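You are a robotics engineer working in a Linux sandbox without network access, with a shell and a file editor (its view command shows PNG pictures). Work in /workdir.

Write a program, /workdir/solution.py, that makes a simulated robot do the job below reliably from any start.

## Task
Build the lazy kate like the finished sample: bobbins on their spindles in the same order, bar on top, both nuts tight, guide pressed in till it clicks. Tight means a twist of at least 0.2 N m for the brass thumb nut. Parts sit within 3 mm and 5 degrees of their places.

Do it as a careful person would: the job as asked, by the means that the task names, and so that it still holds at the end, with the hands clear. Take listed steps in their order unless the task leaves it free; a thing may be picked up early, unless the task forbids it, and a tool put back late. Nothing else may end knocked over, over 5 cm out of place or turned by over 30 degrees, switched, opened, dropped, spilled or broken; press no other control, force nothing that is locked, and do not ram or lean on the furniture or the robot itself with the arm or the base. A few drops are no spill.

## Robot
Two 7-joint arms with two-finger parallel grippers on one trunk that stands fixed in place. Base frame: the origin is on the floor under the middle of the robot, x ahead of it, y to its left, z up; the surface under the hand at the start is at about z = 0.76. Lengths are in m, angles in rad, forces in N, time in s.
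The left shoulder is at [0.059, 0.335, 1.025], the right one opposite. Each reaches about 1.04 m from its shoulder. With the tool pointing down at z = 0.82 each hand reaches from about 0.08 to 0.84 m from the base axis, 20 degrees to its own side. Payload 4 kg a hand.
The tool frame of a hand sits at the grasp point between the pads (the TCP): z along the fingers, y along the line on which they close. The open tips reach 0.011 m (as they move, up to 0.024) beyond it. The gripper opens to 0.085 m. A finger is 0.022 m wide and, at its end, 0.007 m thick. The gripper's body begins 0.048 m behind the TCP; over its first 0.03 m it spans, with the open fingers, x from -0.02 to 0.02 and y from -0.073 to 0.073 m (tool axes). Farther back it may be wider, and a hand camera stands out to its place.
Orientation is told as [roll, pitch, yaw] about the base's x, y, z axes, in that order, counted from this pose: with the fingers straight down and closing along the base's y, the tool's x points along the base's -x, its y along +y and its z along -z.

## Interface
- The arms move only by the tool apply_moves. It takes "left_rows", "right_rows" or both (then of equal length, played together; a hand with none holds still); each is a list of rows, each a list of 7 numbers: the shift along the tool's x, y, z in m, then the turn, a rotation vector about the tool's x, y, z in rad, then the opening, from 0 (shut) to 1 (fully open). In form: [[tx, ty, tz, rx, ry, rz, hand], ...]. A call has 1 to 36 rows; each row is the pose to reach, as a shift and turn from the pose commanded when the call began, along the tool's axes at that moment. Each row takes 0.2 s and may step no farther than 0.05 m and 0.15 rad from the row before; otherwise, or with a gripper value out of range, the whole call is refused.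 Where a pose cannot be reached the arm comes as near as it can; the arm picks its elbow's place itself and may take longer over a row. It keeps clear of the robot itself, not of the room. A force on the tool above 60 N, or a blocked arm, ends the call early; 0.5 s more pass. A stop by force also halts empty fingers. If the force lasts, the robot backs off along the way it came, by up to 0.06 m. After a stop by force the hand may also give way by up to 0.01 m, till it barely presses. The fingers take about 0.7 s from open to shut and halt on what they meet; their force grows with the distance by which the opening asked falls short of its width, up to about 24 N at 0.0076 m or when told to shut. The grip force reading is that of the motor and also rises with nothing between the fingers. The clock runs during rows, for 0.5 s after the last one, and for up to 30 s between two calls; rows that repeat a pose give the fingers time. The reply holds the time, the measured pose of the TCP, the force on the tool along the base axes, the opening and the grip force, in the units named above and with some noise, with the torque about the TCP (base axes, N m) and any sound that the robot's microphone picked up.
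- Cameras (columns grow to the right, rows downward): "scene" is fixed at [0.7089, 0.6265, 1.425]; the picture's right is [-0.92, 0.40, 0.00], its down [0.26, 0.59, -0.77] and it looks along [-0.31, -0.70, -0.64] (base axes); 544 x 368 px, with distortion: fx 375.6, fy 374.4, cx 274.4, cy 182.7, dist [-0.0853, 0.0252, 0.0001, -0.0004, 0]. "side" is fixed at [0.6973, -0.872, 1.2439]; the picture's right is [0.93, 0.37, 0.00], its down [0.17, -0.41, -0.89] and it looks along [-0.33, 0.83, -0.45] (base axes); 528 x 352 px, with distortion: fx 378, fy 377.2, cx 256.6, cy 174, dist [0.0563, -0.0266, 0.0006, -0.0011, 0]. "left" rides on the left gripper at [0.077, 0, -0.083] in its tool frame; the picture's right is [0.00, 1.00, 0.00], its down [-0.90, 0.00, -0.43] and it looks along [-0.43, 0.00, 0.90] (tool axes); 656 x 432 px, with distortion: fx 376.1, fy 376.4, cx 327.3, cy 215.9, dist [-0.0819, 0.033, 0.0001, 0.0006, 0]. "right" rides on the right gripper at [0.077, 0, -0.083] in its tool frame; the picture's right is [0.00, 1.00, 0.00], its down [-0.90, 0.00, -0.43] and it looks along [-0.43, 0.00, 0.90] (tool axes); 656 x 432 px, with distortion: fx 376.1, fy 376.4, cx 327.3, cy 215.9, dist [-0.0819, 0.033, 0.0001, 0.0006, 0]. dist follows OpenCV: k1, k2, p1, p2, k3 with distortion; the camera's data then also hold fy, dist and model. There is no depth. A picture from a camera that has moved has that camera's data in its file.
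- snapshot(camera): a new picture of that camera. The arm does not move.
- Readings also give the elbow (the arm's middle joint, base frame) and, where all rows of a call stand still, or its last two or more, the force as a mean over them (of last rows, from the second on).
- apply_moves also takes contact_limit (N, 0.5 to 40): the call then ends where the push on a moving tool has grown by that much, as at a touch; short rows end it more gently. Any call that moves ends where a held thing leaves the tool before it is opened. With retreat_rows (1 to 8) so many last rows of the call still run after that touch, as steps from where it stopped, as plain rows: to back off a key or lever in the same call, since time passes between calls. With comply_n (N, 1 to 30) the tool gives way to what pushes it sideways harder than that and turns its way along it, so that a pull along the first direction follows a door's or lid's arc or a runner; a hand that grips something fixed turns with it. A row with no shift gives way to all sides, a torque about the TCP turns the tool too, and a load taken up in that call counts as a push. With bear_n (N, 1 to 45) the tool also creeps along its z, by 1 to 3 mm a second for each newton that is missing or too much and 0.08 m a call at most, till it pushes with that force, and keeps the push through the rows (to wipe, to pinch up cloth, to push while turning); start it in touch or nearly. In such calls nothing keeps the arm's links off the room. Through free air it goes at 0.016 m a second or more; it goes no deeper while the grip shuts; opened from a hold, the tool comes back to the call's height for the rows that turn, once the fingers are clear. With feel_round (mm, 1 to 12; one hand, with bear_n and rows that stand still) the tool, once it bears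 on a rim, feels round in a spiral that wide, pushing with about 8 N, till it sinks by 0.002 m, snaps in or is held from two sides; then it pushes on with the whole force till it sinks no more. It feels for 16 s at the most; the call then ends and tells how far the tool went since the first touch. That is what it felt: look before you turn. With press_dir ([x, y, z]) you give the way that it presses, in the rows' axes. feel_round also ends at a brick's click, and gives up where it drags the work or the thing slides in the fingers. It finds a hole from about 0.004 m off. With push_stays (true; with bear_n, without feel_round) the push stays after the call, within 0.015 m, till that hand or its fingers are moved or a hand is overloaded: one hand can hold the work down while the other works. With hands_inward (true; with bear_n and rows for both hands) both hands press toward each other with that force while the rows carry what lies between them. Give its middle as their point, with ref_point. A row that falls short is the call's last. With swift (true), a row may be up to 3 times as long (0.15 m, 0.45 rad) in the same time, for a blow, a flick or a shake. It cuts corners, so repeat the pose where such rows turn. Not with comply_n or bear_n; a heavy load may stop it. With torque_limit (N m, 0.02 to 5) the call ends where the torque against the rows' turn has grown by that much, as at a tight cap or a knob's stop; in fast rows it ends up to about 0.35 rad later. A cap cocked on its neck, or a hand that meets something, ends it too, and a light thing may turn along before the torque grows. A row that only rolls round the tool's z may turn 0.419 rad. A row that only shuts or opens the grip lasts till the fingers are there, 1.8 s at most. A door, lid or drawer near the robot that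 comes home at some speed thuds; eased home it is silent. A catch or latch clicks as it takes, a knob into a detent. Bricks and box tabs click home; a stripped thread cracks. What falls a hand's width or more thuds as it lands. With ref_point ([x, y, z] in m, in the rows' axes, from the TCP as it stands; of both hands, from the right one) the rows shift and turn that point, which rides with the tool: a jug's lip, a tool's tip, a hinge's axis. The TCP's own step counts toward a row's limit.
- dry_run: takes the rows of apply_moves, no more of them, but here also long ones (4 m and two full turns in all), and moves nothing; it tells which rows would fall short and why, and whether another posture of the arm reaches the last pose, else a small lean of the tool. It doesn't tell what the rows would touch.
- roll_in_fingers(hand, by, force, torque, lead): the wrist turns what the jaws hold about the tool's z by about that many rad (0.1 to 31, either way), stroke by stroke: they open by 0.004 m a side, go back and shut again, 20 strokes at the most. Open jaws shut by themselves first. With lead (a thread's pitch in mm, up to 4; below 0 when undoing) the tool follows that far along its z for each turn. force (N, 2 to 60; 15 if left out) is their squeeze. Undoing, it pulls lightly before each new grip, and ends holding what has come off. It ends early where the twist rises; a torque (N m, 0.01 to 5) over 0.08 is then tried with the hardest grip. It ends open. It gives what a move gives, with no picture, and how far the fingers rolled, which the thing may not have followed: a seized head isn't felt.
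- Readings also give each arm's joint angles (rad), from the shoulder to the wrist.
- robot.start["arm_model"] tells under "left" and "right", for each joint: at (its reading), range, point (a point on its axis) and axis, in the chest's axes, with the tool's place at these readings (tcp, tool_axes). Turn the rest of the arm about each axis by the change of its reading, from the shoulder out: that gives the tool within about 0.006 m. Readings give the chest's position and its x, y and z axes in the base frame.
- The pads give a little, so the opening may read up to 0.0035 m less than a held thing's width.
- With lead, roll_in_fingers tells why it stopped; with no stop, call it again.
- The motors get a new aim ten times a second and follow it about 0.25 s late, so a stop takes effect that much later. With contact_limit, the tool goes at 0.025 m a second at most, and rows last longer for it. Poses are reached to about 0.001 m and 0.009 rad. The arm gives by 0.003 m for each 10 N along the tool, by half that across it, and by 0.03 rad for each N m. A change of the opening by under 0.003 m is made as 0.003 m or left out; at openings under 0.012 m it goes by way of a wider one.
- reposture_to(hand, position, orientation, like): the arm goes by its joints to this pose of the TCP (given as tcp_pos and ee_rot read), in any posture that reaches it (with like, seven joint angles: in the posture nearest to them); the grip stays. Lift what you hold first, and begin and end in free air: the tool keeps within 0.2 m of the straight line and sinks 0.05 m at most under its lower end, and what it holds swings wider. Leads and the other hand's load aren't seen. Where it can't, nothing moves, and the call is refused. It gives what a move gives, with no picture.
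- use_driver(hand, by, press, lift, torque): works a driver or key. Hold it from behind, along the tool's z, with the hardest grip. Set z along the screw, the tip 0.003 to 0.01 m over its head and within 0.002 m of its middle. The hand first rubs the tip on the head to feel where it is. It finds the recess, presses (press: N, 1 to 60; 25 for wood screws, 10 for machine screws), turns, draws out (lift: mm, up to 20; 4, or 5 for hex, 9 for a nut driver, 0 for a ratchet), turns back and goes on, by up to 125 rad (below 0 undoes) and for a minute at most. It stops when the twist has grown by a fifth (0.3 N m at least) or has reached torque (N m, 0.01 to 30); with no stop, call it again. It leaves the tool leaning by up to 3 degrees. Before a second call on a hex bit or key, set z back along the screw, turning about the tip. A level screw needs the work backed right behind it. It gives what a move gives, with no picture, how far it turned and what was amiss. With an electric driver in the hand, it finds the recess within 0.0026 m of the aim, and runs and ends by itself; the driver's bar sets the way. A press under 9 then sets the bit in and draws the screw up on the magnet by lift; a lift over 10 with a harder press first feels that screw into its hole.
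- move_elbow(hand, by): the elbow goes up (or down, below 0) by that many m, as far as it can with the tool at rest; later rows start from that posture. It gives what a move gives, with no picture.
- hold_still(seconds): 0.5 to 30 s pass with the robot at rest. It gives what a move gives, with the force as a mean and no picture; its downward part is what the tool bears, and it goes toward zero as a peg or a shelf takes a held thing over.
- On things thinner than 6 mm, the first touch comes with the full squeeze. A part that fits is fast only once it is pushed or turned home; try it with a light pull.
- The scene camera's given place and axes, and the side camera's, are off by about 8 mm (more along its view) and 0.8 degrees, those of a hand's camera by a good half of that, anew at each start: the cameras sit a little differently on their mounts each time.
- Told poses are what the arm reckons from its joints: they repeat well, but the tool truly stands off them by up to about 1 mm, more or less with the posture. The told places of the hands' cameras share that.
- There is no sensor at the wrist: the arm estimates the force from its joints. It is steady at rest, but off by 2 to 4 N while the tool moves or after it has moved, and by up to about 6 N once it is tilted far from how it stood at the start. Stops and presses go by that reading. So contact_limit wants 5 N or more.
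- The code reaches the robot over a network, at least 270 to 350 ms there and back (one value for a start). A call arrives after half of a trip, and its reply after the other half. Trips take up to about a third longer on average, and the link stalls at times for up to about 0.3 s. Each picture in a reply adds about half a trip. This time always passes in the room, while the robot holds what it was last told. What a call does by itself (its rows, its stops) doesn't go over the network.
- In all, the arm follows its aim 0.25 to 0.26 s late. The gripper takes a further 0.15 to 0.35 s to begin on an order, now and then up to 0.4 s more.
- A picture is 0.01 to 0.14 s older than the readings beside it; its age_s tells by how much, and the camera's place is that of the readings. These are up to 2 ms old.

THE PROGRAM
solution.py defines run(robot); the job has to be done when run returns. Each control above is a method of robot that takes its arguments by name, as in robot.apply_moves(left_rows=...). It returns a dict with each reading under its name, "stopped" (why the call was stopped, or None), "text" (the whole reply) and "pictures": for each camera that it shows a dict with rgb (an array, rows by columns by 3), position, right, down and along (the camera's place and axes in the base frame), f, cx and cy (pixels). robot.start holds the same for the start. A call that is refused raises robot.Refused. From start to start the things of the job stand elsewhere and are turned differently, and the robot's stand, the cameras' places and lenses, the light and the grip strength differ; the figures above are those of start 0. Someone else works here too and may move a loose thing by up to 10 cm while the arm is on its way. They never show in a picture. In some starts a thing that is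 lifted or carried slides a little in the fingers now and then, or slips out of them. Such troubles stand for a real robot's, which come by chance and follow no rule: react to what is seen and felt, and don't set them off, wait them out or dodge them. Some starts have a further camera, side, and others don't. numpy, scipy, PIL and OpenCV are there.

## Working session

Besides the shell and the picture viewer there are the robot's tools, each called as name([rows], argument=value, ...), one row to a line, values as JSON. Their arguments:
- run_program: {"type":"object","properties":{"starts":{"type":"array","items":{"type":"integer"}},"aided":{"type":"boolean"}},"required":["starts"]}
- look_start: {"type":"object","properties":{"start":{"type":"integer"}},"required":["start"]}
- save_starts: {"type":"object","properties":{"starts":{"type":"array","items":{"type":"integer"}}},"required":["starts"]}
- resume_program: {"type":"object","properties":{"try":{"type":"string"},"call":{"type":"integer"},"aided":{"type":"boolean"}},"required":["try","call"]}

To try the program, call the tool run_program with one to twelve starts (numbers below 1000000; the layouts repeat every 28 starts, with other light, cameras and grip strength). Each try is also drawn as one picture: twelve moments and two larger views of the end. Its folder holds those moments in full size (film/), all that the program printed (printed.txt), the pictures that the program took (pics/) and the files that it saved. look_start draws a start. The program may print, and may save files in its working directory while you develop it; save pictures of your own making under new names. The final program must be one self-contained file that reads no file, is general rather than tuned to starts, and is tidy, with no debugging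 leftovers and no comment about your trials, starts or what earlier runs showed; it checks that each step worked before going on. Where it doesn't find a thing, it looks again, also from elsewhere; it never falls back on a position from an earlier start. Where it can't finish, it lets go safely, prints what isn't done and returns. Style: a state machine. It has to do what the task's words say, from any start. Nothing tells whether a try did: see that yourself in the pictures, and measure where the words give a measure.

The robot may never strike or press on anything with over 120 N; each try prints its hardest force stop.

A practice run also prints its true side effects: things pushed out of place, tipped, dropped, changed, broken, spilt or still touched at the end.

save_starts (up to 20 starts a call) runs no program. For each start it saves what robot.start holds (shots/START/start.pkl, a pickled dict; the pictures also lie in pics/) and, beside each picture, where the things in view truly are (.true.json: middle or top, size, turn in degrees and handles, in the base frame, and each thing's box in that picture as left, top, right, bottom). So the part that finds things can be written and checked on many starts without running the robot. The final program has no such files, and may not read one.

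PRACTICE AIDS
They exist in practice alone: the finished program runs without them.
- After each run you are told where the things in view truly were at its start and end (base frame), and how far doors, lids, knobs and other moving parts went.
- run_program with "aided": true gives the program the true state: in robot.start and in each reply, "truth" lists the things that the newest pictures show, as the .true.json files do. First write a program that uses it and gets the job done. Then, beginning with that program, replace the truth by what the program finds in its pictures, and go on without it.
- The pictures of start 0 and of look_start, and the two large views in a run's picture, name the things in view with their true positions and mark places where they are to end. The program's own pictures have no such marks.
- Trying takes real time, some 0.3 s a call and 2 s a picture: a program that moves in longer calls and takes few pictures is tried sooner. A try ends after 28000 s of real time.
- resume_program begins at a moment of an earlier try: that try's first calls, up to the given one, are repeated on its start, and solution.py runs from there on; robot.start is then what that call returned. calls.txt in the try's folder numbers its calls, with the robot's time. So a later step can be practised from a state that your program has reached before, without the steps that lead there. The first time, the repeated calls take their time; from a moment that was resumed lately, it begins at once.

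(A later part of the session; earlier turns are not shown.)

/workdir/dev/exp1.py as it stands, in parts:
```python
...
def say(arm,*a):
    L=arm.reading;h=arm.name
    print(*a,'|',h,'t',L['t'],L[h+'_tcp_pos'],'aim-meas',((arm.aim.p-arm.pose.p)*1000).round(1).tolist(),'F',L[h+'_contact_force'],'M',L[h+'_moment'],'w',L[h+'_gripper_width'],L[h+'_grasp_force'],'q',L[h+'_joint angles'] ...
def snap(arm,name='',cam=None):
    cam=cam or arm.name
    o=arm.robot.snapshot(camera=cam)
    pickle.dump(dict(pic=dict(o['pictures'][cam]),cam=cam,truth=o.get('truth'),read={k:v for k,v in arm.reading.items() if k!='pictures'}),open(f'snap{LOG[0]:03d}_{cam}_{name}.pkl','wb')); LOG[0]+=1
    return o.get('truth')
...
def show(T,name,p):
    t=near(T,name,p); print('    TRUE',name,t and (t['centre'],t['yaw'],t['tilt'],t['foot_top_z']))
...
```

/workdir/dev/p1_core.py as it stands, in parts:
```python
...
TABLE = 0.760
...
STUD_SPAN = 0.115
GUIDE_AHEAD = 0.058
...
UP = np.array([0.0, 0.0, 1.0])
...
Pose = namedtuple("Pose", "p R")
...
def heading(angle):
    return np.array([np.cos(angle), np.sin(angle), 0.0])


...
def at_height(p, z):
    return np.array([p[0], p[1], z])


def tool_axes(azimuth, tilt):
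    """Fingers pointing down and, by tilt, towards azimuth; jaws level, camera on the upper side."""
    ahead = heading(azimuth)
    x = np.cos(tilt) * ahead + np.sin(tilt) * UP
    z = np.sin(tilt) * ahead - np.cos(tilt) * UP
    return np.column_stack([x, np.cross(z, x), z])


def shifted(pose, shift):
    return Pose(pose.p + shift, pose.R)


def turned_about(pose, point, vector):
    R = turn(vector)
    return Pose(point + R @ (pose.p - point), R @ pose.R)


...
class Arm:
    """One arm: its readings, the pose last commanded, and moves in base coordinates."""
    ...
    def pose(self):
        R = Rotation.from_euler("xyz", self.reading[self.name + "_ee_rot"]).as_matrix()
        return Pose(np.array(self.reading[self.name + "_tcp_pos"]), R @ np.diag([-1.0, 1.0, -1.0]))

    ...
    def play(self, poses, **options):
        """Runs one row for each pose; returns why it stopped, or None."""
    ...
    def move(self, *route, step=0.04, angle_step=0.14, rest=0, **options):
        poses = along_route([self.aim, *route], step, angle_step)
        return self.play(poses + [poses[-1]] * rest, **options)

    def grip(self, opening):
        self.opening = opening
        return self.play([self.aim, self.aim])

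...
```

run_program(starts=[28], aided=true)

```text
start 28: the program ran to its end; ended at 224 s after 118 calls; force stops 0; side effects: none; picture: runs/007_start28/film.png
truly, at the start (base frame, m): wooden spindle middle [0.628, 0.303, 0.84], turned -73.0 degrees; red bobbin middle [0.496, 0.077, 0.809], turned 10.0 degrees; wooden spindle middle [0.642, 0.255, 0.84], turned -73.0 degrees; yellow bobbin middle [0.484, 0.208, 0.809], turned -56.0 degrees; wooden spindle middle [0.657, 0.207, 0.84], turned -73.0 degrees; blue bobbin middle [0.468, 0.305, 0.809], turned -171.0 degrees; top bar middle [0.484, -0.348, 0.767], turned -90.0 degrees; brass thumb nut middle [0.513, -0.178, 0.768], turned -10.0 degrees; brass thumb nut middle [0.462, -0.038, 0.768], turned -155.0 degrees; white thread guide middle [0.564, 0.222, 0.788], turned -47.0 degrees; spindle stand middle [0.65, 0.231, 0.776], turned -73.0 degrees; lazy kate base middle [0.613, -0.06, 0.842], turned -90.0 degrees; finished sample kate middle [0.633, -0.365, 0.854], turned -90.0 degrees
truly, at the end (base frame, m): wooden spindle middle [0.635, 0.008, 0.843], turned -79.0 degrees; red bobbin middle [0.635, 0.009, 0.838], turned -18.0 degrees; wooden spindle middle [0.635, -0.06, 0.843], turned -79.0 degrees; yellow bobbin middle [0.634, -0.06, 0.838], turned -62.0 degrees; wooden spindle middle [0.635, -0.128, 0.843], turned -86.0 degrees; blue bobbin middle [0.636, -0.127, 0.838], turned -148.0 degrees; top bar middle [0.635, -0.06, 0.904], turned -90.0 degrees; brass thumb nut middle [0.513, -0.178, 0.768], turned -10.0 degrees; brass thumb nut middle [0.462, -0.038, 0.768], turned -155.0 degrees; white thread guide middle [0.564, 0.222, 0.788], turned -47.0 degrees;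 lazy kate base middle [0.614, -0.06, 0.842], turned -90.0 degrees; ball winder core middle [0.84, -0.03, 0.807], turned -90.0 degrees; ball winder core middle [0.9, -0.11, 0.807], turned -90.0 degrees; spindle stand middle [0.65, 0.23, 0.776], turned -73.0 degrees; finished sample kate middle [0.633, -0.365, 0.854], turned -90.0 degrees; empty spool middle [0.9, 0.11, 0.811], turned -90.0 degrees
.038, 0.862, -0.724, 1.438, 0.342, 0.585, 0.489] None {}
    TRUE red ([0.635, 0.009, 0.838], -18.0, 0, [0.789, 0.887])
    TRUE wooden spindle ([0.635, 0.008, 0.843], -79.0, 0, [0.769, 0.917])
PART2
above | right t 202.0 [0.4828, -0.3539, 0.8483] aim-meas [1.2, -1.1, 0.7] F [0.5, 0.1, 1.0] M [-0.09, -0.04, 0.18] w 0.0452 0.0 q [-0.307, 0.592, -0.01, 1.826, -0.429, 0.881, 2.169] None {}
down | right t 205.7 [0.4825, -0.3536, 0.789] aim-meas [1.5, -1.4, 0.0] F [0.2, 0.3, 1.1] M [-0.14, 0.05, 0.27] w 0.0452 0.1 q [-0.333, 0.709, -0.051, 1.866, -0.461, 0.728, 2.234] None {}
grip | right t 207.6 [0.4827, -0.3538, 0.7895] aim-meas [1.3, -1.2, -0.5] F [0.4, -0.2, 2.5] M [-0.27, 0.16, 0.14] w 0.026 41.2 q [-0.333, 0.709, -0.049, 1.864, -0.461, 0.73, 2.232] None {}
up | right t 209.9 [0.4833, -0.3543, 0.9794] aim-meas [0.7, -0.7, -0.4] F [0.7, 0.4, -0.9] M [0.02, 0.0, 0.11] w 0.026 40.6 q [-0.302, 0.4, 0.002, 1.641, -0.356, 1.234, 2.016] None {}
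    TRUE top bar ([0.483, -0.348, 0.957], -90.0, 0, [0.949, 0.965])
over | right t 213.3 [0.6342, -0.0663, 0.9597] aim-meas [1.0, -0.7, -0.7] F [0.0, -0.9, -0.4] M [0.2, 0.02, 0.15] w 0.026 40.5 q [0.241, 0.766, -0.051, 1.058, -0.323, 1.239, 1.391] None {}
    TRUE top bar ([0.634, -0.06, 0.937], -90.0, 0, [0.929, 0.945])
insert | right t 217.5 [0.635, -0.0659, 0.9263] aim-meas [0.0, 0.0, 0.0] F [0.1, 0.2, 0.7] M [-0.17, -0.04, 0.17] w 0.026 40.8 q [0.251, 0.794, -0.03, 1.11, -0.347, 1.164, 1.428] stopped in row 14 (right hand): the force on the tool changed by as much as was asked; the commanded pose now lies on the row's line, as far along as the tool got {'stopped in row 14 (right hand)': "the force on the tool changed by as much as was asked; the commanded pose now lies on the row's line, as far along as the tool got"}
    TRUE top bar ([0.635, -0.06, 0.904], -90.0, 0, [0.897, 0.911])
insert2 | right t 219.7 [0.6348, -0.0662, 0.9263] aim-meas [0.0, 0.0, 0.0] F [0.2, -0.1, 1.9] M [0.06, -0.07, 0.13] w 0.026 40.8 q [0.25, 0.791, -0.031, 1.119, -0.346, 1.157, 1.428] stopped in row 3 (right hand): the force on the tool changed by as much as was asked; the commanded pose now lies on the row's line, as far along as the tool got {'stopped in row 3 (right hand)': "the force on the tool changed by as much as was asked; the commanded pose now lies on the row's line, as far along as the tool got"}
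    TRUE top bar ([0.635, -0.06, 0.904], -90.0, 0, [0.897, 0.911])
    TRUE top bar ([0.635, -0.06, 0.904], -90.0, 0, [0.897, 0.911])
```

```bash
cd /workdir; cut -c1-260 runs/007_start28/printed.txt | sed 's/ M \[[^]]*\]//; s/, /,/g; s/ q \[[^]]*\]//' | grep -vE '^(above|down|open|up|lift|flip)'; tail -3 runs/007_start28/calls.txt
```

```text
grip | left t 23.4 [0.6564,0.2072,0.8861] aim-meas [0.6,-0.2,-0.1] F [0.2,-1.8,1.1] w 0.0096 40.1 None {}
    TRUE wooden spindle ([0.657,0.206,1.013],-73.0,0,[0.939,1.087])
over | left t 31.8 [0.6353,-0.1284,0.9146] aim-meas [-0.1,0.4,-0.6] F [1.9,-1.0,-0.1] w 0.0096 40.7 None {}
    TRUE wooden spindle ([0.635,-0.129,0.867],-85.0,0,[0.793,0.941])
insert | left t 34.2 [0.6355,-0.1273,0.9058] aim-meas [0.0,0.0,0.0] F [1.5,-1.2,0.7] w 0.0096 40.8 stopped in row 6 (left hand): the force on the tool changed by as much as was as
    TRUE wooden spindle ([0.635,-0.128,0.859],-85.0,0,[0.785,0.933])
insert2 | left t 37.7 [0.6361,-0.1278,0.8895] aim-meas [-0.6,0.5,-3.7] F [-0.7,-0.6,4.5] w 0.0096 40.4 None {}
    TRUE wooden spindle ([0.635,-0.129,0.843],-85.0,0,[0.769,0.917])
    TRUE wooden spindle ([0.635,-0.128,0.843],-85.0,0,[0.769,0.917])
grip | left t 52.7 [0.6423,0.2544,0.8874] aim-meas [-0.3,0.6,-1.4] F [1.1,-1.2,-0.1] w 0.0096 40.6 None {}
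    TRUE wooden spindle ([0.639,0.254,1.015],-73.0,3,[0.94,1.089])
over | left t 60.5 [0.6364,-0.0599,0.9157] aim-meas [-0.2,0.9,-1.7] F [3.4,-1.7,0.0] w 0.0096 40.5 None {}
    TRUE wooden spindle ([0.633,-0.059,0.868],-84.0,3,[0.794,0.942])
insert | left t 62.8 [0.6358,-0.0592,0.9067] aim-meas [0.0,0.0,0.0] F [0.5,-0.2,-0.1] w 0.0096 40.8 stopped in row 5 (left hand): the force on the tool changed by as much as was a
    TRUE wooden spindle ([0.632,-0.059,0.859],-84.0,3,[0.785,0.934])
insert2 | left t 65.6 [0.6359,-0.0594,0.9072] aim-meas [0.0,0.0,0.0] F [1.2,0.4,-0.4] w 0.0096 41.0 stopped in row 7 (left hand): the force on the tool changed by as much as was 
    TRUE wooden spindle ([0.632,-0.059,0.86],-84.0,3,[0.785,0.934])
    TRUE wooden spindle ([0.635,-0.06,0.843],-79.0,0,[0.769,0.917])
grip | left t 79.5 [0.6292,0.3022,0.8861] aim-meas [-1.2,0.8,-0.1] F [1.5,-2.9,0.7] w 0.0096 40.6 None {}
    TRUE wooden spindle ([0.627,0.302,1.015],-73.0,3,[0.941,1.089])
over | left t 86.9 [0.6382,0.0077,0.9149] aim-meas [-0.5,0.3,-0.9] F [2.1,0.2,-0.2] w 0.0096 40.7 None {}
    TRUE wooden spindle ([0.634,0.008,0.867],-84.0,3,[0.793,0.941])
insert | left t 89.1 [0.6382,0.0074,0.9093] aim-meas [0.0,0.0,0.0] F [0.0,-1.8,1.5] w 0.0096 40.5 stopped in row 4 (left hand): the force on the tool changed by as much as was asked
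    TRUE wooden spindle ([0.635,0.008,0.863],-84.0,3,[0.788,0.937])
insert2 | left t 92.0 [0.6382,0.0069,0.9069] aim-meas [0.0,0.0,0.0] F [1.2,-2.0,-0.4] w 0.0096 41.0 stopped in row 8 (left hand): the force on the tool changed by as much as was 
    TRUE wooden spindle ([0.634,0.008,0.86],-84.0,1,[0.786,0.934])
    TRUE wooden spindle ([0.635,0.008,0.843],-81.0,0,[0.769,0.917])
grip | left t 107.0 [0.4675,0.3066,0.8296] aim-meas [0.5,-1.6,-1.6] F [2.1,0.9,2.3] w 0.0504 38.8 None {}
    TRUE blue ([0.468,0.304,0.99],-171.0,0,[0.94,1.039])
over | left t 113.4 [0.6353,-0.1272,0.993] aim-meas [-0.1,-0.8,0.0] F [1.7,-1.4,-0.1] w 0.05 39.4 None {}
    TRUE blue ([0.636,-0.128,0.971],-149.0,0,[0.922,1.02])
insert | left t 117.1 [0.6357,-0.1273,0.9577] aim-meas [-0.5,-0.7,0.3] F [1.0,-0.3,-0.2] w 0.05 39.7 None {}
insert2 | left t 122.3 [0.6347,-0.1275,0.8598] aim-meas [0.0,0.0,0.0] F [1.3,1.1,1.9] w 0.05 39.3 stopped in row 3 (left hand): the force on the tool changed by as much as was ask
    TRUE blue ([0.635,-0.129,0.838],-149.0,1,[0.789,0.888])
    TRUE blue ([0.636,-0.128,0.838],-148.0,0,[0.789,0.887])
    TRUE wooden spindle ([0.635,-0.128,0.843],-86.0,0,[0.769,0.917])
grip | left t 141.4 [0.4845,0.2086,0.8452] aim-meas [-0.5,-0.6,0.8] F [1.6,1.7,0.8] w 0.0512 40.1 None {}
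    TRUE yellow ([0.484,0.209,0.99],-56.0,0,[0.941,1.039])
over | left t 146.8 [0.636,-0.0593,1.011] aim-meas [-0.8,-0.7,0.0] F [1.1,0.5,0.4] w 0.0512 40.5 None {}
    TRUE yellow ([0.635,-0.06,0.974],-62.0,0,[0.925,1.023])
insert | left t 150.5 [0.6358,-0.0592,0.9761] aim-meas [-0.6,-0.8,-0.1] F [3.4,0.3,2.7] w 0.0512 40.1 None {}
insert2 | left t 155.8 [0.636,-0.0598,0.875] aim-meas [0.0,0.0,0.0] F [0.8,1.3,1.9] w 0.0512 40.8 stopped in row 3 (left hand): the force on the tool changed by as much as was asked
    TRUE yellow ([0.635,-0.06,0.838],-62.0,0,[0.789,0.887])
    TRUE yellow ([0.634,-0.06,0.838],-62.0,0,[0.789,0.887])
    TRUE wooden spindle ([0.635,-0.06,0.843],-79.0,0,[0.769,0.917])
grip | left t 174.3 [0.4958,0.0777,0.8278] aim-meas [0.2,-0.7,0.2] F [2.1,-0.4,0.4] w 0.052 38.1 None {}
    TRUE red ([0.495,0.077,0.989],10.0,0,[0.94,1.038])
over | left t 178.9 [0.6341,0.0083,0.9932] aim-meas [1.1,-0.3,-0.2] F [0.2,0.2,1.1] w 0.052 37.5 None {}
    TRUE red ([0.635,0.008,0.975],-19.0,0,[0.925,1.024])
insert | left t 182.6 [0.6343,0.0087,0.9574] aim-meas [0.9,-0.7,0.6] F [-0.3,0.6,0.5] w 0.052 37.5 None {}
insert2 | left t 186.8 [0.6348,0.0062,0.8862] aim-meas [0.0,0.0,0.0] F [0.6,-3.5,-0.1] w 0.0516 37.2 stopped in row 3 (left hand): the force on the tool changed by as much as was aske
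    TRUE red ([0.635,0.005,0.867],-19.0,1,[0.818,0.917])
    TRUE red ([0.635,0.009,0.838],-18.0,0,[0.789,0.887])
    TRUE wooden spindle ([0.635,0.008,0.843],-79.0,0,[0.769,0.917])
PART2
grip | right t 207.6 [0.4827,-0.3538,0.7895] aim-meas [1.3,-1.2,-0.5] F [0.4,-0.2,2.5] w 0.026 41.2 None {}
    TRUE top bar ([0.483,-0.348,0.957],-90.0,0,[0.949,0.965])
over | right t 213.3 [0.6342,-0.0663,0.9597] aim-meas [1.0,-0.7,-0.7] F [0.0,-0.9,-0.4] w 0.026 40.5 None {}
    TRUE top bar ([0.634,-0.06,0.937],-90.0,0,[0.929,0.945])
insert | right t 217.5 [0.635,-0.0659,0.9263] aim-meas [0.0,0.0,0.0] F [0.1,0.2,0.7] w 0.026 40.8 stopped in row 14 (right hand): the force on the tool changed by as much as was a
    TRUE top bar ([0.635,-0.06,0.904],-90.0,0,[0.897,0.911])
insert2 | right t 219.7 [0.6348,-0.0662,0.9263] aim-meas [0.0,0.0,0.0] F [0.2,-0.1,1.9] w 0.026 40.8 stopped in row 3 (right hand): the force on the tool changed by as much as was
    TRUE top bar ([0.635,-0.06,0.904],-90.0,0,[0.897,0.911])
    TRUE top bar ([0.635,-0.06,0.904],-90.0,0,[0.897,0.911])
116 221.8 s apply_moves
117 223.1 s apply_moves
118 223.4 s snapshot
```

```bash
cd /workdir; cat > tmp/run.py <<'E'
def run(robot):
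    L,A=Arm(robot,'left'),Arm(robot,'right')
    base=np.array([0.6352,-0.06,0])
    s=np.array([0.513,-0.178,0.768])
    g=Pose(at_height(s,TABLE+0.029),tool_axes(0.3,0))
    A.opening=0.045
    A.move(Pose(at_height(g.p,1.0),g.R),shifted(g,UP*0.06)); say(A,'above'); snap(A,'above')
    A.move(g,contact_limit=8); say(A,'down')
    A.grip(0); say(A,'grip'); snap(A,'gripped')
    A.move(shifted(g,UP*0.19)); say(A,'up'); show(snap(A,'lifted'),'nut',s)
    st=base+[0,-STUD_SPAN,0.93]
    t=shifted(g,at_height(st-s,0.93-TABLE))
    A.move(shifted(t,UP*0.02),t);  say(A,'over'); show(snap(A,'over'),'nut',st)
    A.move(shifted(t,-UP*0.02),step=0.002,contact_limit=6); say(A,'insert'); show(snap(A,'in'),'nut',st)
    for k in range(5):
        A.reading=robot.roll_in_fingers(hand='right',by=[6.3,12,31,31,31][k],torque=0.35,lead=1.0); A.aim=A.pose; A.opening=A.width; say(A,'roll'); show(snap(A,'rolled'),'nut',st)
    A.opening=0.045
    A.move(shifted(A.aim,UP*0.08)); show(snap(A,'released'),'nut',st)
    s=np.array([0.462,-0.038,0.768]); tilt=np.radians(25)
    g=Pose(at_height(s,TABLE+0.0315)-heading(0.7)*0.0085,tool_axes(0.7,tilt))
    A.move(Pose(at_height(g.p,1.0),g.R),shifted(g,UP*0.06)); say(A,'above'); snap(A,'above')
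    A.move(g,contact_limit=8); say(A,'down')
    A.grip(0); say(A,'grip'); snap(A,'gripped')
    A.move(shifted(g,UP*0.19)); say(A,'up'); show(snap(A,'lifted'),'nut',s)
    st=base+[0,STUD_SPAN,0.93]
    t=shifted(g,at_height(st-s,0.93-TABLE))
    t=turned_about(t,st,UP*0.7)
    A.move(shifted(t,UP*0.02),t);  say(A,'over'); show(snap(A,'over'),'nut',st)
    A.move(shifted(t,-UP*0.02),step=0.002,contact_limit=6); say(A,'insert'); show(snap(A,'in'),'nut',st)
    a=A.aim; sweep=1.9
    for k in range(8):
        poses=[shifted(turned_about(a,st,-UP*sweep*j/14),-UP*0.001*sweep*j/14/6.283) for j in range(1,15)]
        A.play(poses,torque_limit=0.3); say(A,'turn')
        A.grip(0.036); show(snap(A,'turned'),'nut',st)
        a=shifted(a,-UP*0.001*sweep/6.283)
        A.play([turned_about(a,st,-UP*sweep*j/14) for j in range(13,-1,-1)]); say(A,'back')
        A.grip(0); say(A,'grip')
    A.grip(0.04); A.move(shifted(A.aim,UP*0.08)); show(snap(A,'released'),'nut',st)
    A.move(Pose(np.array([0.45,-0.4,1.08]),tool_axes(0.5,0.2)))
    A=L
    s=np.array([0.564,0.222,0.788]); tilt=np.radians(30)
    g=Pose(at_height(s,0.816-0.004)-heading(-0.6)*0.004,tool_axes(-0.6,tilt))
    A.opening=0.04
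    A.move(Pose(at_height(g.p,1.0),g.R),shifted(g,UP*0.06)); say(A,'above'); snap(A,'above')
    A.move(g,contact_limit=8); say(A,'down')
    A.grip(0); say(A,'grip'); snap(A,'gripped')
    A.move(shifted(g,UP*0.06)); say(A,'up'); show(snap(A,'lifted'),'guide',s)
    h=base+[-GUIDE_AHEAD,0,0.8]
    t=turned_about(shifted(g,at_height(h-s,0.794-TABLE)),h,UP*0.4)
    A.move(shifted(t,UP*0.03+np.array([-0.04,0.15,0])),shifted(t,UP*0.03+np.array([-0.04,0,0])),shifted(t,UP*0.02),t);  say(A,'over'); show(snap(A,'over'),'guide',h)
    for lim in (6,10,16,24):
        A.move(shifted(t,-UP*0.03),step=0.002,contact_limit=lim); say(A,'insert',lim); show(snap(A,'in'),'guide',h)
    A.grip(0.04); A.move(shifted(A.aim,UP*0.03+np.array([-0.04,0,0]))); show(snap(A,'released'),'guide',h)
E
cat dev/p1_core.py dev/exp1.py tmp/run.py > solution.py
```

```text
(no output)
```

resume_program(try="007_start28", call=117, aided=true)

```text
start 28: the program ran to its end; ended at 597 s after 98 calls; force stops 0; side effects: none; picture: runs/008_start28/film.png
truly, at the start (base frame, m): wooden spindle middle [0.628, 0.303, 0.84], turned -73.0 degrees; red bobbin middle [0.496, 0.077, 0.809], turned 10.0 degrees; wooden spindle middle [0.642, 0.255, 0.84], turned -73.0 degrees; yellow bobbin middle [0.484, 0.208, 0.809], turned -56.0 degrees; wooden spindle middle [0.657, 0.207, 0.84], turned -73.0 degrees; blue bobbin middle [0.468, 0.305, 0.809], turned -171.0 degrees; top bar middle [0.484, -0.348, 0.767], turned -90.0 degrees; brass thumb nut middle [0.513, -0.178, 0.768], turned -10.0 degrees; brass thumb nut middle [0.462, -0.038, 0.768], turned -155.0 degrees; white thread guide middle [0.564, 0.222, 0.788], turned -47.0 degrees; spindle stand middle [0.65, 0.231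, 0.776], turned -73.0 degrees; lazy kate base middle [0.613, -0.06, 0.842], turned -90.0 degrees; finished sample kate middle [0.633, -0.365, 0.854], turned -90.0 degrees
truly, at the end (base frame, m): wooden spindle middle [0.635, 0.008, 0.843], turned -79.0 degrees; red bobbin middle [0.635, 0.009, 0.838], turned -18.0 degrees; wooden spindle middle [0.635, -0.06, 0.843], turned -79.0 degrees; yellow bobbin middle [0.634, -0.06, 0.838], turned -62.0 degrees; wooden spindle middle [0.635, -0.128, 0.843], turned -86.0 degrees; blue bobbin middle [0.636, -0.127, 0.838], turned -148.0 degrees; top bar middle [0.635, -0.06, 0.904], turned -90.0 degrees; brass thumb nut middle [0.635, -0.175, 0.919], turned -37.0 degrees; brass thumb nut middle [0.635, 0.055, 0.923], turned 91.0 degrees; white thread guide middle [0.577, -0.06, 0.802], turned -24.0 degrees; lazy kate base middle [0.614, -0.06, 0.842], turned -90.0 degrees; ball winder core middle [0.84, -0.03, 0.807], turned -90.0 degrees; spindle stand middle [0.65, 0.23, 0.776], turned -73.0 degrees; finished sample kate middle [0.633, -0.365, 0.854], turned -90.0 degrees; ball winder core middle [0.9, -0.11, 0.807], turned -90.0 degrees; empty spool middle [0.9, 0.11, 0.811], turned -90.0 degrees
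truly, parts that move: ball winder chuck turns from 0 (shut) to 360 (open) degrees: 0 at the start, 0 to 0 on the way, 0 at the end
] aim-meas [0.2, -1.1, -0.5] F [0.4, -1.6, -1.6] M [0.24, -0.06, 0.08] w 0.0188 40.5 q [-0.365, 0.553, -0.564, 2.044, 0.155, 0.155, 0.389] None {}
    TRUE guide ([0.564, 0.221, 0.848], -47.0, 0, [0.82, 0.876])
over | left t 580.0 [0.5739, -0.0588, 0.8472] aim-meas [-0.6, -0.4, -1.2] F [2.4, -1.0, 0.0] M [0.16, 0.32, 0.18] w 0.0188 41.1 q [1.023, 0.764, 0.4, 1.616, 0.03, 0.353, -0.614] None {}
    TRUE guide ([0.577, -0.06, 0.821], -24.0, 1, [0.793, 0.849])
insert 6 | left t 584.0 [0.5739, -0.0588, 0.828] aim-meas [0.0, 0.0, 0.0] F [0.6, -0.8, 1.3] M [0.28, 0.07, 0.22] w 0.0188 41.0 q [1.021, 0.798, 0.396, 1.627, 0.023, 0.311, -0.621] stopped in row 14 (left hand): the force on the tool changed by as much as was asked; the commanded pose now lies on the row's line, as far along as the tool got {'stopped in row 14 (left hand)': "the force on the tool changed by as much as was asked; the commanded pose now lies on the row's line, as far along as the tool got"}
    TRUE guide ([0.577, -0.06, 0.802], -24.0, 1, [0.774, 0.83])
insert 10 | left t 586.5 [0.5738, -0.0588, 0.828] aim-meas [0.0, 0.0, 0.0] F [1.0, -0.6, 0.5] M [0.19, 0.05, 0.13] w 0.0188 40.8 q [1.021, 0.798, 0.398, 1.628, 0.023, 0.311, -0.621] stopped in row 6 (left hand): the force on the tool changed by as much as was asked; the commanded pose now lies on the row's line, as far along as the tool got {'stopped in row 6 (left hand)': "the force on the tool changed by as much as was asked; the commanded pose now lies on the row's line, as far along as the tool got"}
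    TRUE guide ([0.577, -0.06, 0.802], -24.0, 1, [0.774, 0.83])
insert 16 | left t 589.4 [0.5738, -0.0588, 0.828] aim-meas [0.0, 0.0, 0.0] F [1.5, -2.4, 1.4] M [0.42, 0.14, 0.21] w 0.0188 40.5 q [1.021, 0.798, 0.398, 1.627, 0.023, 0.311, -0.621] stopped in row 7 (left hand): the force on the tool changed by as much as was asked; the commanded pose now lies on the row's line, as far along as the tool got {'stopped in row 7 (left hand)': "the force on the tool changed by as much as was asked; the commanded pose now lies on the row's line, as far along as the tool got"}
    TRUE guide ([0.577, -0.06, 0.802], -24.0, 0, [0.774, 0.83])
insert 24 | left t 592.2 [0.574, -0.059, 0.8277] aim-meas [0.0, 0.0, 0.0] F [-1.6, 3.1, 17.2] M [0.42, 0.3, 0.16] w 0.0188 41.4 q [1.023, 0.799, 0.4, 1.625, 0.023, 0.314, -0.623] None {}
    TRUE guide ([0.577, -0.06, 0.802], -24.0, 1, [0.774, 0.83])
    TRUE guide ([0.577, -0.06, 0.802], -24.0, 0, [0.774, 0.83])
```

```bash
cd /workdir; ls runs; cat > dev/pr.sh <<'E'
sed 's/, /,/g; s/ q \[[^]]*\]//; s/; the commanded pose[^{]*//; s/{.stopped in row[^}]*}//; s/the force on the tool changed by as much as was asked/TOUCH/' $(ls -d /workdir/runs/$1*)/printed.txt | cut -c1-${2:-400}
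E
sh dev/pr.sh 008 | grep -vE '^(above|down|open|up|lift|flip|back)'
```

```text
003_start0
004_start0
005_start0
006_start0
007_start28
008_start28
grip | right t 232.2 [0.5129,-0.1773,0.7895] aim-meas [0.1,-0.7,-0.5] F [0.4,0.2,-0.4] M [-0.15,0.0,0.21] w 0.0268 40.8 None {}
    TRUE nut ([0.462,-0.038,0.768],-155.0,0,[0.76,0.776])
over | right t 236.9 [0.6353,-0.1744,0.9592] aim-meas [-0.1,-0.6,-0.2] F [0.2,-0.1,0.0] M [-0.1,-0.03,0.23] w 0.0268 40.3 None {}
    TRUE nut ([0.635,-0.174,0.938],-9.0,1,[0.93,0.946])
insert | right t 240.3 [0.6353,-0.1749,0.9464] aim-meas [0.0,0.0,0.0] F [1.0,-0.1,0.6] M [-0.11,0.07,0.19] w 0.0268 40.8 stopped in row 10 (right hand): TOUCH
    TRUE nut ([0.635,-0.175,0.925],-9.0,0,[0.917,0.933])
roll | right t 263.7 [0.6351,-0.1745,0.9453] aim-meas [0.0,0.0,0.0] F [0.2,-0.6,0.1] M [0.13,-0.11,0.0] w 0.0408 0.1 None {'fingers rolled': 6.301,'strokes': 3}
    TRUE nut ([0.635,-0.175,0.924],-10.0,0,[0.916,0.932])
roll | right t 323.1 [0.6349,-0.1747,0.945] aim-meas [0.0,0.0,0.0] F [1.8,-0.5,0.2] M [0.01,0.25,0.25] w 0.0408 0.1 None {'fingers rolled': 12.008,'strokes': 5}
    TRUE nut ([0.635,-0.175,0.922],22.0,0,[0.914,0.93])
roll | right t 384.0 [0.6349,-0.1751,0.9424] aim-meas [0.0,0.0,0.0] F [1.6,-0.4,0.7] M [0.09,0.15,0.16] w 0.0408 0.1 None {'fingers rolled': 13.09,'strokes': 5}
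    TRUE nut ([0.635,-0.175,0.92],-6.0,0,[0.912,0.928])
roll | right t 435.0 [0.6351,-0.1749,0.9416] aim-meas [0.0,0.0,0.0] F [0.6,-0.1,-0.4] M [-0.08,-0.06,0.12] w 0.0404 0.1 the twist at the wrist rose to the torque asked for {'fingers rolled': 6.493,'strokes': 5}
    TRUE nut ([0.635,-0.175,0.919],-35.0,0,[0.911,0.927])
roll | right t 447.5 [0.6356,-0.1752,0.9416] aim-meas [0.0,0.0,0.0] F [0.9,0.1,-0.2] M [0.05,0.02,0.24] w 0.0392 0.1 the twist at the wrist rose to the torque asked for {'fingers rolled': 0.017,'strokes': 2}
    TRUE nut ([0.635,-0.175,0.919],-37.0,0,[0.911,0.927])
    TRUE nut ([0.635,-0.175,0.919],-37.0,0,[0.911,0.927])
grip | right t 459.3 [0.4551,-0.0429,0.7922] aim-meas [0.4,-0.6,-0.7] F [0.8,-1.8,1.7] M [0.19,0.15,0.37] w 0.026 40.6 None {}
    TRUE nut ([0.462,-0.037,0.958],-155.0,0,[0.949,0.966])
over | right t 464.3 [0.635,0.0468,0.9619] aim-meas [-1.2,-0.2,-0.4] F [-0.2,0.0,0.8] M [-0.18,-0.14,0.21] w 0.026 40.3 None {}
    TRUE nut ([0.636,0.055,0.938],-115.0,0,[0.93,0.946])
insert | right t 467.9 [0.6337,0.0463,0.9491] aim-meas [0.0,0.0,0.0] F [0.2,-0.7,0.7] M [0.01,0.04,0.3] w 0.026 40.5 stopped in row 11 (right hand): TOUCH
    TRUE nut ([0.635,0.055,0.925],-115.0,0,[0.917,0.933])
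turn | right t 472.0 [0.6278,0.0591,0.9489] aim-meas [-0.3,0.1,-0.1] F [-0.9,-2.1,-0.6] M [0.01,0.09,0.09] w 0.026 40.8 None {}
    TRUE nut ([0.635,0.055,0.925],136.0,0,[0.917,0.933])
grip | right t 479.4 [0.6337,0.0466,0.9485] aim-meas [0.0,-0.3,0.3] F [-1.5,-0.5,-0.3] M [-0.07,0.05,0.18] w 0.0268 40.7 None {}
turn | right t 483.0 [0.6276,0.0592,0.9483] aim-meas [-0.1,0.0,0.2] F [-2.2,-3.6,0.0] M [0.11,0.0,0.21] w 0.0268 41.1 None {}
    TRUE nut ([0.635,0.055,0.924],26.0,0,[0.916,0.932])
grip | right t 490.6 [0.6337,0.0464,0.9487] aim-meas [0.0,-0.1,-0.2] F [-1.6,-0.4,0.8] M [0.03,0.06,0.23] w 0.0268 40.9 None {}
turn | right t 494.2 [0.6276,0.0594,0.9483] aim-meas [-0.1,-0.2,-0.1] F [-2.2,-2.6,0.7] M [0.21,0.01,0.36] w 0.0268 40.6 None {}
    TRUE nut ([0.635,0.055,0.924],-83.0,0,[0.916,0.932])
grip | right t 501.9 [0.6337,0.0464,0.9485] aim-meas [0.0,-0.1,-0.3] F [-1.4,-0.5,0.3] M [-0.08,0.06,0.23] w 0.0264 40.6 None {}
turn | right t 505.5 [0.6275,0.0592,0.9482] aim-meas [-0.0,0.0,-0.3] F [-3.4,-3.3,0.7] M [0.08,-0.03,0.23] w 0.0264 40.8 None {}
    TRUE nut ([0.635,0.055,0.924],168.0,0,[0.916,0.932])
grip | right t 513.5 [0.6336,0.0468,0.9478] aim-meas [0.1,-0.5,0.1] F [-2.7,0.4,0.1] M [0.08,-0.18,0.21] w 0.0268 41.4 None {}
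turn | right t 517.1 [0.6277,0.0592,0.9475] aim-meas [-0.2,0.0,0.1] F [-1.5,-4.0,0.1] M [0.21,-0.01,0.25] w 0.0268 40.9 None {}
    TRUE nut ([0.635,0.055,0.923],59.0,0,[0.915,0.931])
grip | right t 524.5 [0.6336,0.0466,0.9474] aim-meas [0.1,-0.3,0.2] F [-2.3,-1.0,1.2] M [0.03,0.09,0.21] w 0.0264 41.5 None {}
turn | right t 528.1 [0.6276,0.0591,0.9471] aim-meas [-0.1,0.1,0.2] F [-2.8,-2.4,-1.0] M [0.25,0.0,0.01] w 0.0264 40.7 None {}
    TRUE nut ([0.635,0.055,0.923],-50.0,0,[0.915,0.931])
grip | right t 535.8 [0.6337,0.0469,0.947] aim-meas [0.0,-0.6,0.3] F [-0.5,-0.5,0.9] M [0.09,-0.02,0.32] w 0.0264 40.4 None {}
turn | right t 539.4 [0.6276,0.0592,0.9467] aim-meas [-0.1,0.0,0.3] F [-1.4,-2.6,0.2] M [-0.07,0.13,0.17] w 0.0264 41.0 None {}
    TRUE nut ([0.635,0.055,0.923],-160.0,0,[0.915,0.931])
grip | right t 546.7 [0.6339,0.0465,0.9461] aim-meas [-0.2,-0.2,0.9] F [-2.1,-0.5,0.9] M [0.04,-0.09,0.28] w 0.0268 40.7 None {}
turn | right t 550.3 [0.6277,0.0592,0.9459] aim-meas [-0.2,0.0,0.8] F [-1.5,-2.8,1.0] M [0.28,0.17,0.26] w 0.0268 40.9 None {}
    TRUE nut ([0.635,0.055,0.923],91.0,0,[0.915,0.931])
grip | right t 558.0 [0.6338,0.0471,0.9465] aim-meas [-0.1,-0.8,0.2] F [-2.1,-0.3,0.8] M [-0.11,-0.15,0.19] w 0.0264 40.7 None {}
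    TRUE nut ([0.635,0.055,0.923],91.0,0,[0.915,0.931])
grip | left t 574.5 [0.5606,0.225,0.8128] aim-meas [0.1,-0.7,-0.8] F [1.2,-1.5,1.6] M [0.4,0.14,0.15] w 0.0188 40.4 None {}
    TRUE guide ([0.564,0.221,0.848],-47.0,0,[0.82,0.876])
over | left t 580.0 [0.5739,-0.0588,0.8472] aim-meas [-0.6,-0.4,-1.2] F [2.4,-1.0,0.0] M [0.16,0.32,0.18] w 0.0188 41.1 None {}
    TRUE guide ([0.577,-0.06,0.821],-24.0,1,[0.793,0.849])
insert 6 | left t 584.0 [0.5739,-0.0588,0.828] aim-meas [0.0,0.0,0.0] F [0.6,-0.8,1.3] M [0.28,0.07,0.22] w 0.0188 41.0 stopped in row 14 (left hand): TOUCH
    TRUE guide ([0.577,-0.06,0.802],-24.0,1,[0.774,0.83])
insert 10 | left t 586.5 [0.5738,-0.0588,0.828] aim-meas [0.0,0.0,0.0] F [1.0,-0.6,0.5] M [0.19,0.05,0.13] w 0.0188 40.8 stopped in row 6 (left hand): TOUCH
    TRUE guide ([0.577,-0.06,0.802],-24.0,1,[0.774,0.83])
insert 16 | left t 589.4 [0.5738,-0.0588,0.828] aim-meas [0.0,0.0,0.0] F [1.5,-2.4,1.4] M [0.42,0.14,0.21] w 0.0188 40.5 stopped in row 7 (left hand): TOUCH
    TRUE guide ([0.577,-0.06,0.802],-24.0,0,[0.774,0.83])
insert 24 | left t 592.2 [0.574,-0.059,0.8277] aim-meas [0.0,0.0,0.0] F [-1.6,3.1,17.2] M [0.42,0.3,0.16] w 0.0188 41.4 None {}
    TRUE guide ([0.577,-0.06,0.802],-24.0,1,[0.774,0.83])
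    TRUE guide ([0.577,-0.06,0.802],-24.0,0,[0.774,0.83])
```

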